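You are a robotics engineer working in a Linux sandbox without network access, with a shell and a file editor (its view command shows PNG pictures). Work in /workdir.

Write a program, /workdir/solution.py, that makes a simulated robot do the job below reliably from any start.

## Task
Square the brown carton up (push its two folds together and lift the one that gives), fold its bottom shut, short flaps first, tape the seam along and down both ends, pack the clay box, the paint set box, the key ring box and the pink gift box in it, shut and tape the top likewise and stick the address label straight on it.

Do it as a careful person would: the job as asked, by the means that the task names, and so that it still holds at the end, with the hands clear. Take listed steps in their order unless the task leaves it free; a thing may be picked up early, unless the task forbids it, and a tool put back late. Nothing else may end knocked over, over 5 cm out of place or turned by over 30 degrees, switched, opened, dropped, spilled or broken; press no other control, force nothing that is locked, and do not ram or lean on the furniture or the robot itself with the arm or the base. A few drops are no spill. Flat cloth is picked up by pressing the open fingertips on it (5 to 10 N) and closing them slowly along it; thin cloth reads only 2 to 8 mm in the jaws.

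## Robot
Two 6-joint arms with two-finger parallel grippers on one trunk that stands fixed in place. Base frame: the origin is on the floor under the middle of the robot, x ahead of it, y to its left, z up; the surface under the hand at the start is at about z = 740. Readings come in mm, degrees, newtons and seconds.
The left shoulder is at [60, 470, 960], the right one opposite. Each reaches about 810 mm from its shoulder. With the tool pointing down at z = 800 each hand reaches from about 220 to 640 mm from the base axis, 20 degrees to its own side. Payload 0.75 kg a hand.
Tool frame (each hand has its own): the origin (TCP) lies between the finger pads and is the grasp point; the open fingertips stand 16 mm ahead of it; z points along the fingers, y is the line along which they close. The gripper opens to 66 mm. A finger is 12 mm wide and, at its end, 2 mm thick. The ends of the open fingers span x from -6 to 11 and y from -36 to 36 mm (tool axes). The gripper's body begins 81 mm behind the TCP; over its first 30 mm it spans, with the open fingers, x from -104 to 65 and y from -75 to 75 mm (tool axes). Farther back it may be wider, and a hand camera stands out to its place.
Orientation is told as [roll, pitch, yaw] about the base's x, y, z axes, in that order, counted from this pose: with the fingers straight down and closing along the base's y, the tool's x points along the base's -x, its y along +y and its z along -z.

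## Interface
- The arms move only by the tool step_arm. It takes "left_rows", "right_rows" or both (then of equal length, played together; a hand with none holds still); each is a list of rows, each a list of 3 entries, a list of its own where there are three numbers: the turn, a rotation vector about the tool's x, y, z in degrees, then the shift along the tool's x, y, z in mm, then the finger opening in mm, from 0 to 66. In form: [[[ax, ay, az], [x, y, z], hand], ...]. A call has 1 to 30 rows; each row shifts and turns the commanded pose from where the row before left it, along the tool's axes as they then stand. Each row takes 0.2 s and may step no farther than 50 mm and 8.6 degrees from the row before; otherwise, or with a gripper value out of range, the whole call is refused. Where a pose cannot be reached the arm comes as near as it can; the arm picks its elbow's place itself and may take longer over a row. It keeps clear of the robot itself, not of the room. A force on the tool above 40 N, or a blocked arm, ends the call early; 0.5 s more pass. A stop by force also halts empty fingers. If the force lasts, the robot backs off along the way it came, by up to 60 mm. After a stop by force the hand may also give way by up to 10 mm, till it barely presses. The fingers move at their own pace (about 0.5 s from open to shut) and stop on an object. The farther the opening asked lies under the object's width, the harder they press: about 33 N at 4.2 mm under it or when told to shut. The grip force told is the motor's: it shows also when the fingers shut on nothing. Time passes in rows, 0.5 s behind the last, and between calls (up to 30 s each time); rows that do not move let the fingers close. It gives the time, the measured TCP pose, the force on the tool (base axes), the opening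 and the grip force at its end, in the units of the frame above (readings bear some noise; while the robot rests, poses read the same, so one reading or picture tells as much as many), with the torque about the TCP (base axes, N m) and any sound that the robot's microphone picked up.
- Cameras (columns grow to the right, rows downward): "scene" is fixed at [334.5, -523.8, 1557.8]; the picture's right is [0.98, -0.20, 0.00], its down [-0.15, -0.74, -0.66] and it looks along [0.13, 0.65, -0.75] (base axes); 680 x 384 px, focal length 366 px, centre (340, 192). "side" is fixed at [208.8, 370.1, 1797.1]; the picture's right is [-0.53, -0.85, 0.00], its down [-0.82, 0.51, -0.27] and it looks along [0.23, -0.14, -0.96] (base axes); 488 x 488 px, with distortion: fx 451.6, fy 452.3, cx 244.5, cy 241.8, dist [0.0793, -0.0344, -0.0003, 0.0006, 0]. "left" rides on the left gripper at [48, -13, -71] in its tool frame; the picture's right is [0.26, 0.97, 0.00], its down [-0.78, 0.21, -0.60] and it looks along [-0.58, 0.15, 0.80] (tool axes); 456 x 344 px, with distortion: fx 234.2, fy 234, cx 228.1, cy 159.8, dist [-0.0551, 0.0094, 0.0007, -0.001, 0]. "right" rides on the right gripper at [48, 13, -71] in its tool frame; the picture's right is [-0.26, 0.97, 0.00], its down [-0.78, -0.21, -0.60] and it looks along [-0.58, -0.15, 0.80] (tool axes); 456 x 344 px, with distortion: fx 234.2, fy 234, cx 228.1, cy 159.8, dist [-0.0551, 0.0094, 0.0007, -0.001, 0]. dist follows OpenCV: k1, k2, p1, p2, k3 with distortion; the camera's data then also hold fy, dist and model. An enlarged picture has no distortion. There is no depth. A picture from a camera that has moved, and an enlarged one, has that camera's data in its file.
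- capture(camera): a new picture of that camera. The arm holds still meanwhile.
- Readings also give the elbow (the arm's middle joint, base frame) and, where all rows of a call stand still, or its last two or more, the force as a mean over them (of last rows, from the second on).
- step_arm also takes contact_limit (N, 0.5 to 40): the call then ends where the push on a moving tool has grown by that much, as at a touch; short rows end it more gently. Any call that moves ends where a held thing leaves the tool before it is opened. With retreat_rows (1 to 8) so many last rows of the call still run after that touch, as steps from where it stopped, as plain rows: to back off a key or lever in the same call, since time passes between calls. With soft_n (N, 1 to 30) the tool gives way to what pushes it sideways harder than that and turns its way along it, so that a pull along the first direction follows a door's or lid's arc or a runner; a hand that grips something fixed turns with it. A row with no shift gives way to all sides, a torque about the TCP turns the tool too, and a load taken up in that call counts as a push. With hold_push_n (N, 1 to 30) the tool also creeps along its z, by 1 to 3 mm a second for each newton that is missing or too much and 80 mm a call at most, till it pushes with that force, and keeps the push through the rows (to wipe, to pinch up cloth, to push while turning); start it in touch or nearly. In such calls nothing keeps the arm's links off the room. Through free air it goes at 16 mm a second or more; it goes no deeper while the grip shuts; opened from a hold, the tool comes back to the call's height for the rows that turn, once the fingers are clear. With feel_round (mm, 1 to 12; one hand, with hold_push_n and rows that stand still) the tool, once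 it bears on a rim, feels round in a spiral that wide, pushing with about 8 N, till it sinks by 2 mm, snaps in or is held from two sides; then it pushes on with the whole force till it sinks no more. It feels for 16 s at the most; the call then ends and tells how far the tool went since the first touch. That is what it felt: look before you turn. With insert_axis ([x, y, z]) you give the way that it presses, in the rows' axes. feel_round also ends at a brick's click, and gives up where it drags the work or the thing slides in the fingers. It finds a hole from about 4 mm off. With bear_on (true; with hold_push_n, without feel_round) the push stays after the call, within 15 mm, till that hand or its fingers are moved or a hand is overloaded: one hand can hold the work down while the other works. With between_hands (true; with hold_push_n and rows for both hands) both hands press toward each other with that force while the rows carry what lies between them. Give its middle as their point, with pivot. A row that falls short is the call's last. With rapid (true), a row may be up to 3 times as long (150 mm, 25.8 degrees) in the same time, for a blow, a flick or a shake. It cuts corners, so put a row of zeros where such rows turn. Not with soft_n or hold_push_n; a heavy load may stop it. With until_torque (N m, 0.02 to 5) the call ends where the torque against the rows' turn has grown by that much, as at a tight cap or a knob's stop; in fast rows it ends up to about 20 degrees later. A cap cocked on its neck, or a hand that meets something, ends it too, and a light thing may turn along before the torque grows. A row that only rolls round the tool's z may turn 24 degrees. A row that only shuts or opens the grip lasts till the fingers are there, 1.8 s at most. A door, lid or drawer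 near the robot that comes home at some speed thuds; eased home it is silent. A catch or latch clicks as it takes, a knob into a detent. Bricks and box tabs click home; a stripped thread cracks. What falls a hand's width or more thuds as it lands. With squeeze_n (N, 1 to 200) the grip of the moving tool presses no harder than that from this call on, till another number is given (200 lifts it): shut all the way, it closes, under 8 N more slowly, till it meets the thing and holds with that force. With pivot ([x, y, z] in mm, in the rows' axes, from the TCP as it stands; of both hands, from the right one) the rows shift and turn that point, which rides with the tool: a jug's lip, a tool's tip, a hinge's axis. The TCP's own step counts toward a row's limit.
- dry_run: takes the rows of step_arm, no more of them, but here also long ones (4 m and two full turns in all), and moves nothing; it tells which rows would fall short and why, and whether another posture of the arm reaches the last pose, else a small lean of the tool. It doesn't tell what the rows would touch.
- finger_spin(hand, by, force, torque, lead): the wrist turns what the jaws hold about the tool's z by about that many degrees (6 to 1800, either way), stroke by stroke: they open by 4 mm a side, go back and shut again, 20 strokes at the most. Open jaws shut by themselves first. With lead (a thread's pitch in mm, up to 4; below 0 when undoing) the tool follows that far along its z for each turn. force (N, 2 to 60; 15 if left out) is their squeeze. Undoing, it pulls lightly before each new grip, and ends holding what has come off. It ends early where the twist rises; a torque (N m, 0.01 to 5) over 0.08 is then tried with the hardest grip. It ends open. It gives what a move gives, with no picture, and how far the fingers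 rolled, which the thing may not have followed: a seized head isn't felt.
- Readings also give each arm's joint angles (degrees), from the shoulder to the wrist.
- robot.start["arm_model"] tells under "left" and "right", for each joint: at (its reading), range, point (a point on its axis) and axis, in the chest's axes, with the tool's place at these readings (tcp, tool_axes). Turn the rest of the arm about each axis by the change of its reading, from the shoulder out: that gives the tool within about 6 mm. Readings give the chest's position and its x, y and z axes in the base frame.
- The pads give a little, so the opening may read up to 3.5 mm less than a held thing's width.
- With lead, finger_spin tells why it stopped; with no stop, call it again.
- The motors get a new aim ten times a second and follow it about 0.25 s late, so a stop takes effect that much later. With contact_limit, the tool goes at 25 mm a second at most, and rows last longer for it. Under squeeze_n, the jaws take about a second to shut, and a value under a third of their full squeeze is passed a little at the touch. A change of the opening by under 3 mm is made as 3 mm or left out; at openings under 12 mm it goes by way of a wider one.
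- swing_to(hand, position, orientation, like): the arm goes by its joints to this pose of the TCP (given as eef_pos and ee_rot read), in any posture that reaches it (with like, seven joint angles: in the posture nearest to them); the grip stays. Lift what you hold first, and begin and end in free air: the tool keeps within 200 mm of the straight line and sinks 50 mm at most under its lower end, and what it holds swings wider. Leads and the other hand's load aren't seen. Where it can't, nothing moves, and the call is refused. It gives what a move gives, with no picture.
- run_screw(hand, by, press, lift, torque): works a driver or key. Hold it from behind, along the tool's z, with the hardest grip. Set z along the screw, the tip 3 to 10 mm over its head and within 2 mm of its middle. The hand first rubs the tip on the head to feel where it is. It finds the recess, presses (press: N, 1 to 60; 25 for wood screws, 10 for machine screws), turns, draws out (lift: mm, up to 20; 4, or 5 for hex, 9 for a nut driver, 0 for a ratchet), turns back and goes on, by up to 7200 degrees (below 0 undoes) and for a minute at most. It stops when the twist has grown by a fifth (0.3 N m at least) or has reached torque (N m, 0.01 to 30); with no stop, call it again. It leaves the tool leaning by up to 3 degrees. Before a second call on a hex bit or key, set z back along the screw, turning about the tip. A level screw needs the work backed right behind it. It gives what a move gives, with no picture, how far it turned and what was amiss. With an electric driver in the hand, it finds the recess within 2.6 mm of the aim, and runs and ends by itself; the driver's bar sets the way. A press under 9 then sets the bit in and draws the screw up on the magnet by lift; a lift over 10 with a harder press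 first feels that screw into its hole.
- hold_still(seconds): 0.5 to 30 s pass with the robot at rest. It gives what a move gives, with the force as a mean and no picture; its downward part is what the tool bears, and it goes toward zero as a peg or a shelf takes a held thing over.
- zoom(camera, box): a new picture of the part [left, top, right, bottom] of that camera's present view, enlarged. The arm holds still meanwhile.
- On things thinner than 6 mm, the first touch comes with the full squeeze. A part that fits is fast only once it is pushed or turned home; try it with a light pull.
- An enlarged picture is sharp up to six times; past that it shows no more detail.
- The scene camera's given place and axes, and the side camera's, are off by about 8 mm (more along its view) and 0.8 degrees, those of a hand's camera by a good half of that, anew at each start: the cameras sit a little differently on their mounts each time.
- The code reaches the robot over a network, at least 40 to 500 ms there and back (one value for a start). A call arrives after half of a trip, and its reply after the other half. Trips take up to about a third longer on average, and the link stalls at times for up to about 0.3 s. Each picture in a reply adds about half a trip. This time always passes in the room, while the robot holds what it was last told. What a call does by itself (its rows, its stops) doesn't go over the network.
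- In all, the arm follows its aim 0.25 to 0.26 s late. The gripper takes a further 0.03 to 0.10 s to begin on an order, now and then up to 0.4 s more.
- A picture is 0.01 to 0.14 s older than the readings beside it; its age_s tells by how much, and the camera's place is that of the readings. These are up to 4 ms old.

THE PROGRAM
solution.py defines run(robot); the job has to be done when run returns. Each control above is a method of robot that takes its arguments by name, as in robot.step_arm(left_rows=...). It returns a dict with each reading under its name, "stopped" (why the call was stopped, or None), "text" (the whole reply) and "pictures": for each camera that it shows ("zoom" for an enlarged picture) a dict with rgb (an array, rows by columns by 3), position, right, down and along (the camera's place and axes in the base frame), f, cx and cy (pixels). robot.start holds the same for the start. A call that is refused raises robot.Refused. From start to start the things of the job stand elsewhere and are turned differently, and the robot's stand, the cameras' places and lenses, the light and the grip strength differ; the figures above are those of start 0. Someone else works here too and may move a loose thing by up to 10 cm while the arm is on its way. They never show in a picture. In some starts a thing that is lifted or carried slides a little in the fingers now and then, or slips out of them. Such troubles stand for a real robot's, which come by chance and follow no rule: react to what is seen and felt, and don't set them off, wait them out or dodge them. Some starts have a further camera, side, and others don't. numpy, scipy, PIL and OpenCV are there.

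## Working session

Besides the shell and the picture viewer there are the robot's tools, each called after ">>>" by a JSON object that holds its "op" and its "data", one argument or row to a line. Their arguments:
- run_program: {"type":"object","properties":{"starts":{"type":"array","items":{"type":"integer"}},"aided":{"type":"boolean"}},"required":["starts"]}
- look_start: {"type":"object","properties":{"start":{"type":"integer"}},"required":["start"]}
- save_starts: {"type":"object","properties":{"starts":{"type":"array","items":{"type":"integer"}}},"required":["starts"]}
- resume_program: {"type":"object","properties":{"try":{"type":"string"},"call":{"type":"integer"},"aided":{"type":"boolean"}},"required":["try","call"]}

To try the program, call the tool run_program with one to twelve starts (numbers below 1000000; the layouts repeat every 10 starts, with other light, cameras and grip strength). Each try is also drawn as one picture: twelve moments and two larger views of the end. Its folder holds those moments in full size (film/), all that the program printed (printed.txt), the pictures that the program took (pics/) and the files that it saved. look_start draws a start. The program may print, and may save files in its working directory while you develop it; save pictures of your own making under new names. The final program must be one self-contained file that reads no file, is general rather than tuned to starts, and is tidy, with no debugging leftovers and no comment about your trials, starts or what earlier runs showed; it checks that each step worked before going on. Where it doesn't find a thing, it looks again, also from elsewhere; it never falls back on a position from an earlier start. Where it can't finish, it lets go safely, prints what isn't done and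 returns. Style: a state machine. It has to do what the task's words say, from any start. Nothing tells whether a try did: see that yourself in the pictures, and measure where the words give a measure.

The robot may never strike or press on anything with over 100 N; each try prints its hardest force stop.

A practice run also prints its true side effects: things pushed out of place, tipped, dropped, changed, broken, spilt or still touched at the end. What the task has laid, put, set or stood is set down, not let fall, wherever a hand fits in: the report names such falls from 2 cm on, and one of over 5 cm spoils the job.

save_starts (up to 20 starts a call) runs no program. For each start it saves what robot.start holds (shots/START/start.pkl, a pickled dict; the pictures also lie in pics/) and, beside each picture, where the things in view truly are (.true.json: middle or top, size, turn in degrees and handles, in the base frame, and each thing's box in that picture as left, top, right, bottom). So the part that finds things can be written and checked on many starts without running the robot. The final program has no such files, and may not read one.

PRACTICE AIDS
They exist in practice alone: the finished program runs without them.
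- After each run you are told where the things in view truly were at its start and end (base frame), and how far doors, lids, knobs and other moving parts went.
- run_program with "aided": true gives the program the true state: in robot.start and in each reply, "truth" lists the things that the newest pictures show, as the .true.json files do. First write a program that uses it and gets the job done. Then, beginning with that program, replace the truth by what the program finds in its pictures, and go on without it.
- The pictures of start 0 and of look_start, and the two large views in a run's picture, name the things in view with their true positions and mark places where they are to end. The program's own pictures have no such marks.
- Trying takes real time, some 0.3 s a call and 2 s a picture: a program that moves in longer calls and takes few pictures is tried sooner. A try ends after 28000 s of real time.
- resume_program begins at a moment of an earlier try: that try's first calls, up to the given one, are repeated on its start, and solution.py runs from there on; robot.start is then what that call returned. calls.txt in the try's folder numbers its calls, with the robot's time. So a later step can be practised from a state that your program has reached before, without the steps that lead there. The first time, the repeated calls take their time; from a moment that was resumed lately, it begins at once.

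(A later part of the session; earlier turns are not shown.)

```bash
cd /workdir/dev; awk '/STATE slide/{c++} c>=1' ../runs/116_start86/log.txt | head -48 | cut -c1-200; grep note ../runs/116_start86/log.txt | head -8
```

```text
62 STATE slide t 111.7 tries 0
68    fit 4 [427.5 103.1  90.4   2.4   0.    0.    0.    0. ] doubt [0.1 0.2 0.1 0.1] share 0.97 671
68    truth C[430.0, 100.0, 742.0] y-90.0 t0 lw=2 Bw=178
71   L1373 l e[0.  0.8 0.6] o65.6 F[-3  3 13] q[80 56] r e[ 0.6 -1.   3.1] o65.0 F[ 1  2 17] q[67 63]
72   L1374 l e[2.7 1.7 0.7] o66.0 F[10 -8  2] q[93 49] r e[ 4.7 -0.2  2.9] o66.0 F[10  7  4] q[85 53]
73   L1375 l e[-1.   1.1 -0.5] o66.0 F[ 0  0 -6] q[92 58] r e[-0.4 -0.7  0.2] o66.0 F[ 1  1 -6] q[84 61]
73 STATE slide t 133.1 tries 0
79    fit 4 [358.7  95.   90.6   2.    0.    0.    0.    0. ] doubt [0.2 0.2 0.1 0.2] share 0.57 331
79    truth C[361.0, 92.0, 742.0] y-90.0 t0 lw=2 Bw=178 fbf=0 ftf=0
79 STATE square t 137.3 tries 0
82   L1393 l e[-1.5  1.8 -1.1] o0.0 F[-2  1  4] q[130  27] r e[-0.8 -0.1  1.9] o66.0 F[0 1 4] q[113  31]
83   L1394 l e[0.  0.8 1.4] o0.0 F[-7  7 14] q[129  26] r e[-1.9 -0.7  2.1] o66.0 F[-4 -5  8] q[113  30]
84   L1397 l e[0.1 0.4 0.8] o0.0 F[-3  3  4] q[129  26] r e[-1.3  0.   0.1] o66.0 F[-3 -4  4] q[112  31]
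85   L1398 r e[ 0.   0.1 -1.1] o66.0 F[ 0 -1  3] q[113  30]
86   L1398 r e[-0.6 -1.6 -0.4] o66.0 F[ 2  3 -7] q[113  31]
87   L1398 r e[-1.4 -0.3  1.3] o66.0 F[ 4  3 -6] q[113  31]
88   L1399 l e[2.5 3.7 0. ] o0.0 F[-3  9  7] q[128  25] r e[-1.2  0.4  1. ] o66.0 F[ 0 -4  2] q[111  31]
89   L1403 l e[-0.3  0.6 -0.3] o0.0 F[ 5 13 -2] q[128  26] r e[-3.1  3.   0.9] o66.0 F[10 -6 -6] q[112  30]
90   L1405 l e[-2.1  0.3 -0.8] o0.0 F[ 7 10 -4] q[129  25] r e[-4.4  3.2  0.2] o66.0 F[ 6 -7 -3] q[115  32]
90    table_error [-1.9 -1.5]
92   L1423 l e[10.7 14.4 -3.2] o0.0 F[ 1 12  3] q[114  33] r e[ 5.2 -6.7  2.5] o65.2 F[ -8 -14  16] q[106  40]
93   L1424 l e[-1.1  1.5 -0.8] o0.0 F[ 7 -3 -5] q[124  50]
94   L1425 r e[-1.4  0.6 -0.5] o65.4 F[7 6 3] q[105  39]
95   L1426 r e[-0.2  3.3  5.4] o65.6 F[5 3 0] q[115  42]
96   L1427 r e[-0.9 -2.1  1.3] o66.0 F[ 1  2 -6] q[116  52]
96 STATE slide t 181.6 tries 0
102    fit 4 [395.2  -1.9  89.2  63.7   0.    0.    0.    0. ] doubt [0.2 0.3 0.1 0.2] share 0.68 415
102    truth C[397.0, -5.0, 742.0] y-91.0 t0 Bw=115 lw=64 rw=64
102 STATE square t 185.7 tries 0
105   L1420 l e[-3.6  2.  -1.7] o0.0 F[-4  4  5] q[106  31] r e[ 0.8 -0.4 -0.2] o66.0 F[2 0 4] q[117  44]
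106   L1421 l e[ 0.4 -1.5  0.8] o0.0 F[-7  4  4] q[105  31]
107   L1421 l e[ 1.2 -0.8 -0.3] o0.0 F[0 0 2] q[105  30] r e[ 0.1 -1.  -0.9] o66.0 F[-5 -2  1] q[117  45]
108   L1421 l e[-0.7 -0.5 -0.2] o0.0 F[ 7 -6 -7] q[105  31] r e[ 0.2 -0.8 -0.7] o66.0 F[-5 -2  1] q[117  45]
109   L1422 l e[-0.4  2.3  0.6] o0.0 F[-7  8  7] q[104  31] r e[-1.   0.1  0.9] o65.8 F[-7 -6  5] q[116  44]
110   L1423 l e[ 8.7 10.1  0.3] o0.0 F[0 8 4] q[111  34] r e[  5.2 -16.1 -12.7] o66.0 F[ -7 -16   5] q[103  41]
111   L1424 l e[2.1 0.8 1.5] o0.0 F[ 9 -3 -4] q[120  51]
112   L1425 r e[ -5.7  -0.5 -14.1] o66.0 F[ 9  8 -3] q[103  41]
113   L1426 r e[-0.8  0.6  2.3] o66.0 F[ 8  6 -4] q[112  44]
114   L1427 r e[-2.2  1.7  1.4] o66.0 F[ 2  2 -6] q[112  53]
114 STATE slide t 216.2 tries 0
120    fit 4 [402.2  90.7  85.   64.5   0.    0.    0.    0. ] doubt [0.2 0.4 0.1 0.2] share 0.74 422
120    truth C[404.0, 88.0, 742.0] y-95.0 t0 Bw=115 lw=64 rw=64
120 STATE square t 220.3 tries 0
123   L1420 l e[0.1 1.1 0.4] o0.0 F[-1  2  4] q[113  36] r e[ 2.  -1.1  2.4] o66.0 F[0 0 4] q[106  36]
124   L1421 r e[-0.3 -0.2 -1.5] o66.0 F[2 1 3] q[107  35]
125   L1421 l e[-0.2  0.6 -0.3] o0.0 F[-2  1  4] q[113  36] r e[-0.7  0.5 -0.9] o66.0 F[-3 -1  1] q[107  35]
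126   L1421 r e[ 0.4  0.2 -0.4] o66.0 F[-4 -1  0] q[107  35]
127   L1422 l e[-1.4  3.9 -0. ] o0.0 F[-6  6  4] q[112  36] r e[-0.9  0.8  1.9] o66.0 F[-7 -7  3] q[105  35]
53    note clay box [428.2 290.4  -0.9 750.3] [433.0, 285.0, 765.0] 179.0
53    note paint set box [434.  368.5 172.1 750. ] [439.0, 364.0, 763.0] 172.0
53    note key ring box [439.1 447.4   2.7 750. ] [445.0, 444.0, 761.0] -178.0
53    note pink gift box [444.9 528.1 171.2 748.7] [451.0, 524.0, 767.0] 169.0
53    note board [442.4 408.5  86.3 734.4] [447.0, 404.0, 744.0] 176.0
61    note address label [ 468.6 -247.8    0.6  812.6] [469.0, -250.0, 815.0] -90.0
61    note tape gun [ 406.  -418.6    0.5  766. ] [455.0, -405.0, 769.0] 0.0
```

```bash
cd /workdir/dev; awk '$1>=446' ../runs/116_start85/log.txt | grep -v -E "FAILED|STATE" | sed -e 's/stopped in row/row/' -e 's/(right hand).*measured one//' | cut -c1-200 | head -30; cat src/b_arm.py
```

```text
446   L1681 r e[ 0.3 -0.1  3. ] o21.8 F[-15  -2   1] q[ 65 -56]
447 !! step_arm Stopped row 7  [('l', array([397.4,  26.4, 863.5])), ('r', array([ 678.9, -201.1,  897.2]))]
447   L1690 r e[0. 0. 0.] o21.8 F[-12  -2   0] q[ 69 -57]
448 !! step_arm Stopped row 5  [('l', array([397.5,  26.4, 863.5])), ('r', array([ 688.9, -213.1,  887.5]))]
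448   L1942 r e[0. 0. 0.] o21.8 F[ 2 -1 -2] q[ 66 -55]
449 !! step_arm Stopped row 5  [('l', array([397.8,  26.1, 864.9])), ('r', array([ 697.4, -224.7,  878.4]))]
449   L1942 r e[0. 0. 0.] o21.8 F[-3  0 -2] q[ 63 -54]
450 !! step_arm Stopped row 6  [('l', array([397.7,  26.4, 864.8])), ('r', array([ 704.1, -235. ,  871.1]))]
450   L1942 r e[0. 0. 0.] o21.8 F[ 1  0 -2] q[ 60 -54]
451 !! step_arm Stopped row 5  [('l', array([397.9,  25.9, 865.4])), ('r', array([ 709.8, -247.2,  863.5]))]
451   L1942 r e[0. 0. 0.] o21.8 F[-5  0 -2] q[ 56 -55]
452 !! step_arm Stopped row 6  [('l', array([398.6,  26.6, 866.1])), ('r', array([ 716.1, -259.2,  858.1]))]
452   L1942 r e[0. 0. 0.] o21.8 F[-6 -1  0] q[ 52 -56]
453   L0 l e[0. 0. 0.] o66.0 F[-1  2  2] q[94 25]
454   L0 l e[ 1.  -0.1  0.7] o66.0 F[ 0  1 -3] q[94 27]
455   L0 l e[-0.6 -1.5 -2.2] o65.6 F[ 5 -9 -4] q[96 30]
455   L0 r e[0. 0. 0.] o21.8 F[-4  0  0] q[ 52 -56]
456   L0 r e[ 0.5 -1.1  0.3] o41.8 F[-1  0  1] q[ 52 -56]
457   L0 r e[-0.7 -1.2 -4.7] o41.8 F[20  1 -8] q[ 53 -56]
458   L0 r e[-1.8  2.8 -7.6] o41.8 F[20  1 -9] q[ 60 -58]
459   NOTE heard: snap
459   L0 r e[-3.   1.3 -6.3] o41.8 F[18  0 -8] q[ 67 -60]
460   L0 r e[-2.7  0.8 -5.7] o41.8 F[17 -1 -7] q[ 71 -62]
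461   L0 r e[-1.8 -0.9 -3.8] o41.8 F[14 -2 -5] q[ 75 -65]
462   L0 r e[-4.  -0.5 -6.3] o41.8 F[ 2  0 -6] q[ 75 -65]
463 END C[380.0, -72.0, 792.0] y141.0 t90 clay box[448.0, 20.0, 763.0] y-40.0 t0 paint set[408.0, -37.0, 761.0] y-39.0 t0 key ring [412.0, -32.0, 787.0] y-39.0 t0 pink gift[447.0, 14.0, 797.0] y-37.0 
464 END C[380.0, -72.0, 792.0] y141.0 t90 clay box[448.0, 20.0, 763.0] y-40.0 t0 key ring [412.0, -32.0, 787.0] y-39.0 t0 pink gift[447.0, 14.0, 797.0] y-37.0 t0 address l[519.0, -250.0, 815.0] y-90.0
# ----------------------------------------------------------------------------------------------------- control

SOFTNESS = vec(.75, .17, .11, .5, .4, 4.)  # degrees that a joint gives per N m
STICTION = vec(.08, .72, .28, .08, .14, .12)  # degrees that a moving joint trails its command
STAND_EDGE, WRIST_FLOOR = 255, 903.5  # behind this x, the robot takes its wrists no lower than this z
NO_LOAD, EMPTY = (0., ZERO), np.zeros((0, 4))


class Arm:
    """One arm in true coordinates. Its commands lead the aim by what weight, push and friction will take away."""

    def __init__(self, side, reply):
        self.side = side
        self.offset = np.zeros(6)  # true joint angles less the readings
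        self.seat = np.zeros(6)  # how far its base is turned and shifted
        self.load = NO_LOAD  # kg, and its centre in the tool frame
        self.spot = TIP  # where the push acts, tool frame
        self.held = EMPTY  # balls round what the hand carries, tool frame
        self.jaw = 66.
        self.read(reply)
        self.adopt()

    def read(self, reply):
        self.reading = np.delete(np.array(reply[self.side + '_joint angles'], float), 2)
        self.opening = reply[self.side + '_opening']

    @property
    def q(self):
        return self.reading + self.offset

    @property
    def pose(self):
        return self.at(self.q)

    @property
    def has_dropped(self):
        return len(self.held) and self.opening < 15

    def at(self, q):
        return seated(self.side, forward(self.side, q), self.seat)

    def point(self, spot):
        return self.pose.p + self.pose.R @ spot

    def adopt(self):
        """Take the place where the arm is for its aim; its command is then known only roughly."""
        self.posture, self.way, self.bias = self.q, np.zeros(6), np.zeros(6)
        self.aim = self.pose.having(jaw=self.jaw, push=ZERO)
        self.command, self.adrift = self.lead(), True

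    def torques(self):
        axes, elbow, wrist, R = chain(self.side, self.posture)
        shoulder, p = SHOULDER[self.side], wrist + R[:, 2] * HAND
        pivots = np.array([shoulder, shoulder, elbow, wrist, wrist, wrist])
        masses = ((.79, shoulder + (elbow - shoulder) * .67, 2), (.32, elbow + (wrist - elbow) * .35, 3),
                  (.41, elbow + (wrist - elbow) * .85, 4), (.665, wrist + R[:, 2] * 90.5, 6),
                  (self.load[0], p + R @ self.load[1], 6))
        torque = -(axes * np.cross(p + R @ self.spot - pivots, self.aim.push)).sum(1)
        for mass, centre, joints in masses:
            torque[:joints] += (axes * np.cross(centre - pivots, -Z * 9.81 * mass)).sum(1)[:joints]
        return torque / 1000

    def lead(self):
        q = self.posture - self.offset - SOFTNESS * self.torques() + STICTION * self.way + self.bias
        pose = forward(self.side, q)
        wrist = pose.p - pose.R[:, 2] * HAND
        return pose.shifted(Z * max(0, WRIST_FLOOR - wrist[2]) * (wrist[0] < STAND_EDGE))

    def pressing(self, way):
        """The force with which the hand presses in a level direction, told by how far the first joint gives."""
        lever = MIRROR[self.side] * np.cross(self.point(self.spot) - SHOULDER[self.side], way)[2] / 1000
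        return self.aim.push @ way - (self.q - self.posture)[0] / SOFTNESS[0] / lever

    def postures(self, pose, bent=None, margin=0):
        return [q for q in inverse(self.side, seated(self.side, pose, self.seat, back=True))
                if joint_margin(q - self.offset) > margin and (bent is None or q[4] * bent > 0)]

    def solve(self, pose, near=None):
        postures = self.postures(pose)
        if not postures:
            raise Unreachable(f'the {self.side} hand cannot reach {pose.p.round()}')
        return nearest(postures, self.posture if near is None else near)

    def check(self, path):
        q = self.posture
        for pose in path:
            q, before = self.solve(pose, q), q
            if np.abs(q - before).max() > 40:
                raise Unreachable(f'the {self.side} wrist would flip at {pose.p.round()}')

    def row(self, pose):
        """The step_arm row that moves the aim on to this pose."""
        q = self.solve(pose)
        self.way = np.clip(self.way + (q - self.posture) / .12, -1, 1)
        self.posture, self.aim, self.jaw = q, pose, pose.jaw
        old, new = self.command, self.lead()
        turn, shift = rotvec(old.R.T @ new.R), old.R.T @ (new.p - old.p)
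        turn *= min(1, 8.5 / (norm(turn) + 1e-9))
        shift *= min(1, 49.5 / (norm(shift) + 1e-9))
        self.command = Pose(old.p + old.R @ shift, old.R @ from_rotvec(turn))
        return [turn.round(4).tolist(), shift.round(3).tolist(), float(pose.jaw)]

    def line(self, poses, step, turn, start=None):
        """Poses, one a row, along straight lines through the given ones."""
        path, a = [], start or self.aim
        for b in poses:
            b = filled(b, a)
            path += between(a, b, rows_between(a, b, step, turn))
            a = b
        return path


def filled(pose, before):
    return pose.having(jaw=before.jaw if pose.jaw is None else pose.jaw,
                       push=before.push if pose.push is None else pose.push)


def rows_between(a, b, step, turn):
    return max(1, math.ceil(max(norm(b.p - a.p) / step, norm(rotvec(b.R @ a.R.T)) / turn, norm(b.push - a.push) / 5)))


def between(a, b, rows):
    v = rotvec(b.R @ a.R.T)
    return [Pose(a.p + (b.p - a.p) * k, from_rotvec(v * k) @ a.R, b.jaw, a.push + (b.push - a.push) * k)
            for k in np.arange(1, rows + 1) / rows]


class Arms:
    """Both arms, moved through the robot's calls."""

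    def __init__(self, robot):
        self.robot = robot
        self.reply = robot.start
        self.arm = {side: Arm(side, robot.start) for side in SIDES}
        self.left, self.right = self.arm[LEFT], self.arm[RIGHT]

    def call(self, name, **arguments):
        try:
            reply = getattr(self.robot, name)(**arguments)
        except self.robot.Refused as refusal:
            raise Unreachable(f'{name} was refused: {refusal}') from None
        if 'time_s' in reply:
            self.reply = reply
            for arm in self.arm.values():
                arm.read(reply)
            if reply['stopped'] or 'out of reach' in reply['text']:
                for arm in self.arm.values():
                    arm.adopt()
                raise Stopped(reply['stopped'] or 'out of reach')
        return reply

    def heard(self, sound):
        return any(sound in line.split('heard')[1] for line in self.reply['text'].split('\n') if 'heard' in line)

    def play(self, paths, **options):
        for side, path in paths.items():
            self.arm[side].check(path)
        count = max(map(len, paths.values()))
        for first in range(0, count, 30):
            rows = range(first, min(count, first + 30))
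            self.call('step_arm', **options, **{side + '_rows': [self.arm[side].row(path[min(i, len(path) - 1)])
                                                                for i in rows] for side, path in paths.items()})

    def move(self, side, *poses, step=20, turn=6, **options):
        self.play({side: self.arm[side].line(poses, step, turn)}, **options)

    def move_both(self, *pairs, step=20, turn=6, **options):
        """Both hands pass each pair of poses (left, right) at the same time."""
        paths, last = {LEFT: [], RIGHT: []}, (self.left.aim, self.right.aim)
        for pair in pairs:
            pair = [filled(b, a) for a, b in zip(last, pair)]
            rows = max(rows_between(a, b, step, turn) for a, b in zip(last, pair))
            for side, a, b in zip(SIDES, last, pair):
                paths[side] += between(a, b, rows)
            last = pair
        self.play(paths, **options)

    def shift(self, side, *shifts, **options):
        """Move on by each shift in turn, without pushing."""
        aim = self.arm[side].aim.having(push=ZERO)
        self.move(side, *[aim.shifted(total) for total in np.cumsum(shifts, 0)], **options)

    def grip(self, side, jaw, **options):
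        self.play({side: [self.arm[side].aim.having(jaw=jaw)] * 3}, **options)

    def swing(self, side, q):
        """Go by the joints to a posture. This also tells the robot the whole command anew."""
        arm = self.arm[side]
        arm.way, arm.bias = np.clip((q - arm.q) / 2, -1, 1), np.zeros(6)
        arm.posture, arm.aim = q, arm.at(q).having(jaw=arm.jaw, push=ZERO)
        arm.command = arm.lead()
        rpy = Rotation.from_matrix(arm.command.R @ DOWN).as_euler('xyz', degrees=True)
        try:
            self.call('swing_to', hand=side, position=arm.command.p.round(2).tolist(),
                      orientation=rpy.round(3).tolist(), like=np.insert(q - arm.offset, 2, 0).round(1).tolist())
        except Unreachable:
            arm.adopt()
            raise
        arm.adrift = False

    def settle(self, *sides, within=1.2):
        """Take up what is left between aim and reading while the hands are in free air."""
        for _ in range(3):
            astray = [self.arm[side] for side in sides if norm(self.arm[side].pose.p - self.arm[side].aim.p) > within]
            if not astray:
                return
            for arm in astray:
                error = arm.posture - arm.q
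                off = np.abs(error) > vec(.08, .1, .1, .25, .25, .5)
                arm.bias[off] += .8 * error[off]
                arm.way[off] = np.sign(error[off])
            self.play({arm.side: [arm.aim] for arm in astray})
```

```bash
cd /workdir/dev; wc -l src/*.py; cat mk.sh; ls /workdir /workdir/dev | head -100
```

```text
  176 src/a_geo.py
  214 src/b_arm.py
  111 src/c_plan.py
  395 src/d_see.py
  166 src/e_rig.py
  151 src/f_hands.py
  769 src/g_job.py
    4 src/z_run.py
 1986 total
#!/bin/bash
cd /workdir/dev; cat src/*.py "$@" > ../solution.py
/workdir:
dev
pics
runs
shots
solution.py
start0

/workdir/dev:
b.sh
base.py
cal.py
ctl.py
dry.py
dry2.py
dry_extra.py
fitarm.py
fitsag.py
fitsag2.py
fitsag3.py
fold.py
geo.py
gun.py
insp.py
kin.py
l.sh
mk.sh
mos.py
off.py
plan.py
roller.py
s1.py
s10.py
s2.py
s3.py
s4.py
s5.py
s6.py
s7.py
s8.py
s9.py
src
sub.py
t1.py
t10.py
t11.py
t12.py
t13.py
t14.py
t15.py
t16.py
t17.py
t18.py
t19.py
t2.py
t20.py
t21.py
t22.py
t23.py
t24.py
t25.py
t26.py
t27.py
t28.py
t29.py
t3.py
t30.py
t31.py
t32.py
t33.py
t34.py
t35.py
t36.py
t37.py
t38.py
t39.py
t4.py
t40.py
t41.py
t42.py
t43.py
t44.py
t45.py
t46.py
t47.py
t48.py
t49.py
t5.py
t50.py
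t51.py
t52.py
t53.py
t54.py
t55.py
t6.py
t60.py
t61.py
t62.py
t63.py
```

```bash
cd /workdir/dev; sed -n 1,420p src/g_job.py
```

```text
# ----------------------------------------------------------------------------------------------------- the job

GOALS = SQUARED, BOTTOM, PACKED, TOP, LABELLED = ('square the carton up', 'shut and tape its bottom', 'pack the boxes',
                                                  'shut and tape its top', 'stick the label on')
CARTON = 'carton'
BOXES = (CLAY, PAINT, KEYS, GIFT)
SLOTS = {CLAY: (34, 7, 8), PAINT: (-33, 7, -8), GIFT: (34, 43, 0), KEYS: (-33, 39, 0)}  # aside, floor, the hand's tilt
FIRST_FOLD_PUSH, FOLD_PUSH = 9.5, 3  # at which a long flap gives
WALL_PUSH = 5.6  # with which the tape is pressed on to the end walls
GIVING = (0, .5, 2, 4.5, 7.5), (0, 2.7, 8.7, 16.3, 23.5)  # how far the gun prises the jaws open, and turns in them
LABEL_ASIDE = -18  # from the seam
SIGHTS = ((120, 40, 90), (180, 40, 120), (200, 40, -120), (60, 55, 30), (100, 40, -90), (140, 40, -60),
          (140, 40, -30), (80, 40, 90), (80, 40, 120))  # bearing, slope and spin of the left camera in calibrating


def check(condition, complaint):
    if not condition:
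        raise Trouble(complaint)


class Job(Rig):
    """Each state does one step, checks it and returns the next state."""

    def __init__(self, robot):
        super().__init__(robot)
        self.carton = None
        self.or_else = ()  # how the carton lies if it has not been stood up
        self.place = {}  # of the things: x, y, heading, height
        self.tries = 0  # how often the present step has failed
        self.aside = 0  # how far from the middle of the folds the hands take the flat carton
        self.table_error = np.zeros(2)  # how much too high each hand takes the table to be
        self.front = None  # the table reaches at least this near to the robot
        self.home = None  # where the tape gun belongs
        self.grasp = None  # of the tape gun, while it is held
        self.snug = None  # the jaws' opening while the gun hangs straight
        self.taped = set()  # the carton's stances in which the gun has been over it
        self.label_error = None  # how far the label in the hand is shifted and turned
        self.resumption = None  # the state to go on with after a mishap
        self.unpacked = list(BOXES)
        self.done = set()
        self.state = self.calibrate

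    # ---- knowing where things are

    def expect(self, carton, *or_else):
        self.carton, self.or_else = carton, or_else
        self.obstacles[CARTON] = carton.block

    def note(self, name, x):
        self.place[name] = x
        self.obstacles[name] = room_taken(name, x)

    def find(self, name, side, near, reach, views=(), distance=330):
        """Find a thing in the views given; look again from other sides until it is plain to see."""
        views = list(views)
        for bearing, slope in ((180, 85), (200, 55), (140, 60), (250, 65), (100, 70), (None, None)):
            if views:
                result = locate(views, name, near, reach)
                if result.share > np.interp(len(views), (2, 6), (.6, .45)) and result.count > 45 and result.doubt[:2].max() < 2:
                    return self.note(name, result.x)
                if result.share > .4:
                    near = result.x
            if slope:
                views += self.look(side, vec(*near[:2], KINDS[name].height), bearing * -MIRROR[side], slope, distance)
        raise Trouble(f'the {name} is not to be seen')

    def see_carton(self, *others, sides=SIDES):
        """Measure the carton, which is as expected or like one of the others, though perhaps shifted."""
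        guesses, views = (self.carton, *others, *self.or_else), []
        middle = self.carton.block.centre + Z * self.carton.block.half[2] / 2
        for bearing, slope, enough in ((125, 62, .53), (170, 50, .47), (85, 50, .42)):
            for side in sides:
                views += self.look(side, middle, bearing * -MIRROR[side], slope, 390)
            views += self.close_ups(middle, 520)
            results = {stance: locate_carton(views, [guess for guess in guesses if guess.stance == stance])
                       for stance in {guess.stance for guess in guesses}}
            stance, result = max(results.items(), key=lambda item: item[1].share + .05 * (item[0] == self.carton.stance))
            if result.share > enough and result.doubt[:2].max() < 2:
                self.expect(Carton(stance, *result.x))
                return self.carton
        raise Trouble('the carton is not to be seen')

    # ---- getting ready

    def calibrate(self):
        self.obstacles = {'things': Block((500, 0, TABLE + 40), (500, 1300, 90))}
        self.park(*SIDES)
        views = [self.picture(name) for name in self.fixed]
        ahead = (SHOULDER[LEFT] + SHOULDER[RIGHT]) / 2 + vec(370, 100, 0)
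        x = search(views, lying_carton, [vec(*ahead[:2], a, 2) for a in range(60, 121, 6)], kraft, 160, 13)
        x = fit(views, lying_carton, x, (30, 30, 8, .01), kraft, (20, 12, 8, 6)).x
        middle = Carton(LYING, *x).block.centre
        views = self.close_ups(middle, 520)
        for side in SIDES:
            m = -MIRROR[side]
            for bearing, slope, spin in SIGHTS:
                try:
                    self.go(side, self.viewpoint(side, middle + Y * 15 * m, bearing * m, slope, spin * m, 400))
                except Unreachable:
                    continue
                views.append(self.picture(side))
            self.park(side)
        result = self.fit_errors(views, x)
        check(result.share > .75, 'the pictures of the flat carton do not agree')
        self.expect(Carton(LYING, *result.x[:3], 2))
        return self.survey

    def survey(self):
        for side, names, y in ((LEFT, BOXES + (BOARD,), 420), (RIGHT, (LABEL, GUN), -340)):
            middle = vec(self.carton.centre[0] + 20, y, TABLE + 30)
            views = []
            for along, bearing in ((-70, 180), (70, 180), (0, 230)):
                views += self.look(side, middle + Y * along, bearing * -MIRROR[side], 85 - abs(bearing - 180) / 2, 370)
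            for name in names:
                self.find(name, side, middle - X * 60 * (name == GUN), 190, views)
            self.park(side)
        del self.obstacles['things']
        self.front = max(self.place[GUN][0] - 101, self.carton.centre[0] - 130)
        self.home = self.place[GUN]
        return self.slide

    # ---- squaring up

    def elbow_room(self, pairs):
        blocks = [block for name, block in self.obstacles.items() if name not in (CARTON, GUN)]
        return min(clearance(pose, blocks) for pair in pairs for pose in pair)

    def opened_place(self, aside):
        """Where the carton is to lie once it is open."""
        places = [Carton(LYING, max(395, self.front + 90), self.place[LABEL][1] + dy, 90, 2) for dy in range(270, 229, -8)]
        return max(places, key=lambda place: min(14, self.elbow_room(chisels(place, a, aside) for a in (60, 100))))

    def room_to_open(self, flat, goal, aside):
        """How far the card and both hands stay from all else if the carton is squared up from this place."""
        rim = flat.block.centre + lattice(-flat.block.half, flat.block.half, 25) @ flat.block.R.T
        return min([self.elbow_room(opening_path(flat, goal, aside, (2, 20, 35)) + [chisels(flat, 2, aside, 7)])]
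                   + [block.distance(rim).min() + 4 for block in self.blocks(but=(CARTON, GUN))[1:]])

    def slide(self):
        """Drag the flat carton to where both hands have room at its folds."""
        flat = self.see_carton(*[self.carton.folded(skew=skew) for skew in (2, 25, 50, 75)])
        if flat.skew > 65:
            return self.stand_up
        opened = {aside: self.opened_place(aside) for aside in (0, -15, -30)}

        def room(place, aside):
            return self.room_to_open(place, opened[aside], aside)

        self.aside = max(opened, key=lambda aside: min(room(flat, aside), 10) + aside / 30)
        if room(flat, self.aside) > 5 or flat.skew > 18:
            return self.square
        places = [(Carton(LYING, x, flat.centre[1] + dy, turn, 2), aside) for aside in (0, -30) for turn in (82, 90, 98)
                  for x in np.arange(max(345, self.front + 30), flat.centre[0] + 15, 12) for dy in range(-36, 37, 9)]
        goal, aside = max(places, key=lambda place: min(room(*place), 16)
                          - norm((place[0].numbers - flat.numbers)[:3] * (1, 1, 2)) / 60)
        if room(goal, aside) < room(flat, self.aside) + 3:
            return self.square
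        for side, pose in zip(SIDES, pressers(flat, 0, 60)):
            self.go(side, pose)
        self.move_both(pressers(flat, 0, 8), pressers(flat, 10), step=8)
        self.move_both(pressers(flat.toward(goal, .1), 10, 0, flat), pressers(goal, 10, 0, flat), step=5, turn=1)
        self.move_both(pressers(goal, 0, 3), pressers(goal, 0, 60), step=12)
        self.expect(goal)
        return self.slide

    def chisel_edges(self):
        return np.array([self.arm[side].point(edge) for side, edge in zip(SIDES, CHISEL_EDGES)])

    def part_walls(self):
        """Start the flat carton opening. Its walls part only if the fingertips bear at the height of the hinges."""
        flat, aside = self.carton, self.aside

        def span():
            return norm(np.subtract(*self.chisel_edges()))

        def let_go(complaint):
            self.move_both(chisels(flat, 2, aside, 2, lifts, 0), chisels(flat, 2, aside, 7, lifts + 60, 0), step=8)
            raise Trouble(complaint)

        self.move_both(chisels(flat, 2, aside, 7, (8, 2), 0), step=12)
        self.move_both(chisels(flat, 2, aside, 7, (-4, -12), 0), step=2.5)
        self.table_error = self.chisel_edges()[:, 2] - TABLE - (1.9, .5)
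        lifts = self.table_error + (0, (-.4, -1.6, .8)[self.tries % 3])
        self.move_both(chisels(flat, 2, aside, 7, lifts + (2, 3), 0), chisels(flat, 2, aside, 6, lifts, 0), step=3)
        self.settle(*SIDES, within=1)
        self.move_both(chisels(flat, 2, aside, -2.5, lifts, 0), chisels(flat, 2, aside, -2.5, lifts, .3), step=2)
        if span() < LENGTH + WIDTH - 7:
            let_go('a fingertip has missed its fold')
        effort = min(1.4, 1.2 + self.tries / 10)
        self.move_both(chisels(flat, 2, aside, 0, lifts, effort))
        closed = span()
        self.move_both(*[chisels(flat, angle, aside, 0, lifts, np.interp(angle, (10, 21), (effort, 1)))
                         for angle in (2.5, 3, 3.5, *range(4, 22))])
        if closed < LENGTH + WIDTH - 12 or not 3 < closed - span() < 16:
            self.move_both(*[chisels(flat, angle, aside, 0, lifts, .3 + angle / 60) for angle in range(20, 1, -2)])
            let_go('the walls did not part')

    def square(self):
        """Push the folds together, lift the one that gives, and bend the walls past square so that they stay open."""
        flat, goal, aside = self.carton, self.opened_place(self.aside), self.aside
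        first = flat.skew if flat.skew > 7 else 2
        for side, pose in zip(SIDES, chisels(flat, first, aside, 7, (60, 60), 0)):
            self.go(side, pose)
        if first == 2:
            self.part_walls()
        else:
            self.move_both(chisels(flat, first, aside, 7, self.table_error, 0), step=8)
            self.settle(*SIDES)
            self.move_both(chisels(flat, first, aside, -2, self.table_error, .3), step=2)
        self.move_both(*opening_path(flat, goal, aside, np.arange(max(first, 20) + 2, 102, 2.5), self.table_error))
        self.shift(LEFT, goal.t * 12 + Z * 12, goal.t * 30 + Z * 60, goal.t * 70 + Z * 70, step=12)
        self.move(RIGHT, *[chisels(goal, angle, aside)[1] for angle in (*range(104, 133, 4), *range(128, 99, -4))])
        self.move(RIGHT, *[chisels(goal, angle, aside, 2, (0, -3), 0)[1] for angle in range(96, 71, -3)], step=4)
        self.shift(RIGHT, Z * 50 - goal.t * 40)
        self.expect(goal.folded(skew=74))
        return self.slide

    def stand_up(self):
        """Pinch the top wall by its bottom flap and tip the tube on end, bottom up."""
        lying = self.carton
        goal = Carton(UPTURNED, max(385, self.front + 60), 32, 108, 74)
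        start = lying.point(70 - WIDTH * cos(lying.skew), -47, TABLE + CARD + WIDTH * sin(lying.skew) + CARD / 2)
        end = goal.point(70 - WIDTH / 2 * cos(goal.skew), WIDTH / 2 * sin(goal.skew) + CARD / 2, goal.short_hinge - 1)

        def hand(point, pitch, jaw, carton=lying):
            return placed(point, axes_zx(carton.w * cos(pitch) - Z * sin(pitch), carton.t), jaw)

        self.park(RIGHT)
        self.go(LEFT, hand(start - lying.w * 110 + Z * 60, 18, 44))
        self.move(LEFT, *[hand(start - lying.w * back, pitch, 44) for back, pitch in ((95, 18), (22, 15), (0, 7))], step=12)
        self.grip(LEFT, 0)
        check(1 < self.left.opening < 8, 'the wall is not between the fingers')
        self.expect(goal, lying, lying.folded(skew=35))
        path = []
        for share in np.linspace(0, 1, 18):
            pitch = 7 + 83 * share
            point = (start + (end - start) * share) * (1, 1, 0) + Z * (TABLE + 14 + 172 * sin(pitch) + 150 * cos(pitch))
            path.append(hand(point, pitch, 0, lying.toward(goal, share)))
        self.move(LEFT, *path, step=12, turn=4)
        self.move(LEFT, hand(end, 90, 0, goal), step=4)
        self.grip(LEFT, 24)
        self.move(LEFT, hand(end + Z * 40, 90, 24, goal),
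                  placed(end + Z * 100 + goal.t * 20, axes_zx(leaning(goal.t, 20), goal.t)), step=10)
        return self.true_up

    def true_up(self):
        """Twist the skewed tube past square, so that it springs back to nearly square."""
        carton = self.see_carton(self.carton.folded(skew=84))
        if carton.stance == LYING:
            return self.slide
        if carton.skew > 81:
            self.done.add(SQUARED)
            return self.crease
        for side, pose in zip(SIDES, end_holders(carton, carton.skew, 36)):
            self.go(side, raised(side, pose, 105))
        self.move_both([pose.shifted(Z * 60) for pose in end_holders(carton, carton.skew, 36)],
                       end_holders(carton, carton.skew, 36), *[end_holders(carton, carton.skew, 0)] * 3, step=12)
        check(all(1 < arm.opening < 8 for arm in self.arm.values()), 'an end wall is not between the fingers')
        self.move_both(end_holders(carton, 120 if carton.skew < 77 else 128, 0), end_holders(carton, 90, 0), turn=3)
        out = [pose.shifted(Z * 60) for pose in end_holders(carton, 90, 36)]
        self.move_both(*[end_holders(carton, 90, 36)] * 3, out, [raised(*hand, 45) for hand in zip(SIDES, out)], step=12)
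        self.expect(carton.folded(skew=84))
        return self.true_up

    # ---- folding an end shut

    def taping_place(self):
        """Within reach of both arms, and so far from the label feeder that the gun's roll passes it."""
        for shift in range(0, 40, 3):
            place = Carton(self.carton.stance, max(420, self.front + 68), self.place[LABEL][1] + 218 + shift,
                           141 + shift / 16, *self.carton.numbers[3:])
            if self.obstacles[LABEL].distance(place.point(np.arange(-260, -110, 5)[:, None], 0, place.top - 60)).min() > 36:
                break
        return place

    def crease(self):
        """Fold both short flaps right against their walls, so that they stay flat, and carry the carton to the tape."""
        carton, goal = self.carton, self.taping_place()
        for side, pose in zip(SIDES, straddlers(carton, -52, -55)):
            self.go(side, raised(side, pose, 50))
        way = ((-48, -55), (-38, -55), (-10, -48), (6, -30), (9, 0), (9, 32))
        self.move_both(*[straddlers(carton, inside, depth) for inside, depth in way], step=9)
        self.move_both(*[straddlers(carton, 4, 32, 0)] * 4)
        check(all(4.5 < arm.opening < 14 for arm in self.arm.values()), 'a short flap is not folded against its wall')
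        self.move_both(*[straddlers(carton.toward(goal, k), 4, 32 - 4 * (k < 1), 0) for k in np.linspace(0, 1, 9)],
                       step=9, turn=3)
        out = straddlers(goal, 9, -10)
        self.move_both(*[straddlers(goal, 9, 32)] * 3, out, [raised(*hand, 80, 20) for hand in zip(SIDES, out)], step=12)
        self.expect(goal.folded(100, carton.flaps[1], 100, carton.flaps[3]))
        return self.shut

    def take_between_hands(self, z, turn):
        carton = self.carton
        for side, pose, bent in zip(SIDES, flippers(carton, z + 28, turn, 25, 45, 0), (1, -1)):
            self.go(side, pose, bent)
        self.move_both(flippers(carton, z + 4, turn, 28, 25, 0), flippers(carton, z, turn, 28, 3, 0), step=6)
        self.move_both(flippers(carton, z, turn, 28, 0, 4), flippers(carton, z, turn, 28), step=2)

    def release_between_hands(self, z):
        carton = self.carton
        self.move_both(flippers(carton, z, 180, 27, 2, 0), flippers(carton, z + 13, 180, 27, 30, 0), step=5)
        self.move_both(flippers(carton, z + 80, 180, 20, 60, 0))

    def realign(self):
        """Slide a half-shut carton that has been pushed away back to the tape."""
        goal, z = self.taping_place(), max(TABLE + 79, WAIST[self.carton.stance] - 20)
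        self.take_between_hands(z, 180)
        self.move_both(flippers(goal, z + 3, 180, 28), flippers(goal, z, 180, 28), step=5, turn=1.5)
        self.expect(goal)
        self.release_between_hands(z)
        return self.shut

    def fold_long_flaps(self):
        """Both flaps go down at once, so that the pushes cancel; if one is far ahead, it goes first and is leant on."""
        carton, firsts = self.carton, dict(zip(SIDES, self.carton.flaps[1::2]))

        def hand(side, share, off=-2):
            turned = (92 - firsts[side]) * share
            angle = firsts[side] + turned
            if carton.stance == UPTURNED and abs(firsts[side]) < 15:
                radius, push = np.interp(angle, (55, 90), (59, 50)), min(FIRST_FOLD_PUSH, 2 + .6 * turned)
            else:
                radius = np.interp(angle, (-55, -24, 90), (65, 54, 50))
                push = min(FOLD_PUSH, 1 + turned / 10) + 5 * ramp(angle, 84, 92)
            return folder(carton, side, angle, radius, off, push * (off < 0))

        ready = [folder(carton, side, first - 17, 88) if first < -25 else folder(carton, side, first, 66, 24)
                 for side, first in firsts.items()]
        for side, pose in zip(SIDES, ready):
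            self.go(side, raised(side, pose, 50, 12))
        self.move_both(ready, step=12)
        self.move_both([hand(side, 0, 4) for side in SIDES], step=6)
        behind, ahead = sorted(SIDES, key=firsts.get)
        shares = np.linspace(0, 1, 4 + max(0, int(92 - firsts[behind]) // 4))[1:]
        if firsts[ahead] - firsts[behind] < 25:
            self.move_both(*[[hand(side, share) for side in SIDES] for share in shares])
        else:
            self.move(ahead, *[hand(ahead, share) for share in shares], folder(carton, ahead, 92, 50, -2, 24))
            self.move(behind, *[hand(behind, share) for share in shares])
            self.move_both([hand(side, 1) for side in SIDES])
        for side, arm in self.arm.items():
            lag = (arm.pose.p - arm.aim.p) @ carton.w * -MIRROR[side]
            check(arm.point(TIP)[2] < carton.top + 9 and -22 < lag < 14, 'the long flaps do not go down')

    def shut(self):
        """Fold both long flaps down, and hand them over to the left hand alone."""
        angles, ends = (-58, -22, 14, 48), vec((250,), (-150,))
        carton = self.see_carton(*[self.carton.folded(100, back, 100, front) for back in angles for front in angles])
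        if norm(carton.point(ends, 0, 0) - self.taping_place().point(ends, 0, 0), axis=1).max() > 24:
            return self.realign if min(carton.flaps) > -25 else self.crease
        self.fold_long_flaps()
        self.move(LEFT, *[folder(carton, LEFT, angle) for angle in range(85, 10, -10)])
        self.shift(LEFT, carton.w * 20 + Z * 35)
        self.expect(carton.folded(100, 42, 100, 90))
        carton = self.see_carton(carton.folded(100, 0, 100, 90), carton.folded(100, -50, 100, 90), sides=(LEFT,))
        check(carton.flaps[1] > 20 and carton.flaps[3] > 70, 'a long flap has not folded')
        self.go(LEFT, seam_holder(carton, 32, 88))
        self.move(LEFT, seam_holder(carton, 32, 43), seam_holder(carton, 10, 24, 5), seam_holder(carton, 0, 6, 9),
                  seam_holder(carton, 0, 2, 24), step=6)
        self.shift(RIGHT, ZERO, Z * 40 - carton.w * 60)
        self.expect(carton.folded(100, 90, 100, 90))
        check(self.left.point(TIP)[2] < carton.top + 8, 'the long flaps are not held shut')
        return self.fetch_gun

    # ---- taping

    def hold_gun(self, grasp):
        self.grasp, arm = grasp, self.right
        arm.spot, arm.load = grasp.point(ROLLER), (GUN_MASS, grasp.point(GUN_CENTRE))
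        arm.held = np.column_stack([grasp.point(GUN_BALLS[:, :3]), GUN_BALLS[:, 3]])

    def roll(self, *stops, step=6, turn=2.5):
        self.move(RIGHT, *[taping(self.carton, self.grasp, *stop) for stop in stops], step=step, turn=turn)
        check(16 < self.right.opening < 32, 'the tape gun has left the hand')

    def roller_height(self):
        return self.right.point(self.right.spot)[2] - self.carton.top

    def see_grasp(self, view, spread):
        """Measure how the gun sits in the hand: much as before, unless it has slipped."""
        hand = self.right.pose

        def model(x):
            gun = Grasp(*x).gun
            return posed(HANDLE_AND_TAPE, hand.p + hand.R @ gun.p, hand.R @ gun.R)

        def fitted(start, spread=(6, 8, 6, .1)):
            return fit([view], model, start, spread, amber, (45, 28, 16, 9, 5, 3, 3), step=4)

        result = fitted(self.grasp._replace(give=0), spread)
        if result.share < .5:
            slipped = [fitted(Grasp(slant, deep=deep)) for slant in (75, 90) for deep in (-11, 8)]
            result = max(result, *slipped, key=lambda other: other.share + .12 * (other is result))
        check(result.share > .35, 'the tape gun is not to be seen in the hand')
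        self.hold_gun(Grasp(*result.x[:3]))

    def see_seam(self, first=-100):
        """Find the dark line between the flaps in a picture of the left hand, which looks along it."""
        view, carton = self.picture(LEFT), self.carton
        s, w = first + np.arange(0, 121, 6.), np.arange(-30, 30.1, .5)
        light = view.sample(brightness, view.project(carton.point(s[:, None, None], w[:, None], carton.top)))
        light = np.nan_to_num(light, nan=255) / np.median(np.nan_to_num(light, nan=255), 1)[:, None]
        dark = light.min(1) < .75
        if dark.sum() > 10:
            line, misses = np.polyfit(s[dark], w[light.argmin(1)][dark], 1, full=True)[:2]
            if misses < dark.sum():
                self.expect(Carton(carton.stance, *carton.point(0, line[1], 0)[:2],
                                   carton.heading - heading((1, line[0])), *carton.numbers[3:]))
        return view

    def gun_path(self, place, grasp, lift):
        """The way to rear the gun up, from the heading nearest to its own with which the wrist can take it."""
        for yaw in np.arange(place[2], place[2] - 25, -1):
            path = propping((*place[:2], yaw), self.home, grasp, lift)
            if all(self.right.postures(pose, 1, 4) for pose in path):
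                return path
        raise Unreachable('the hand cannot turn to the tape gun')

    def fetch_gun(self):
        self.find(GUN, RIGHT, self.place[GUN], 130)
```

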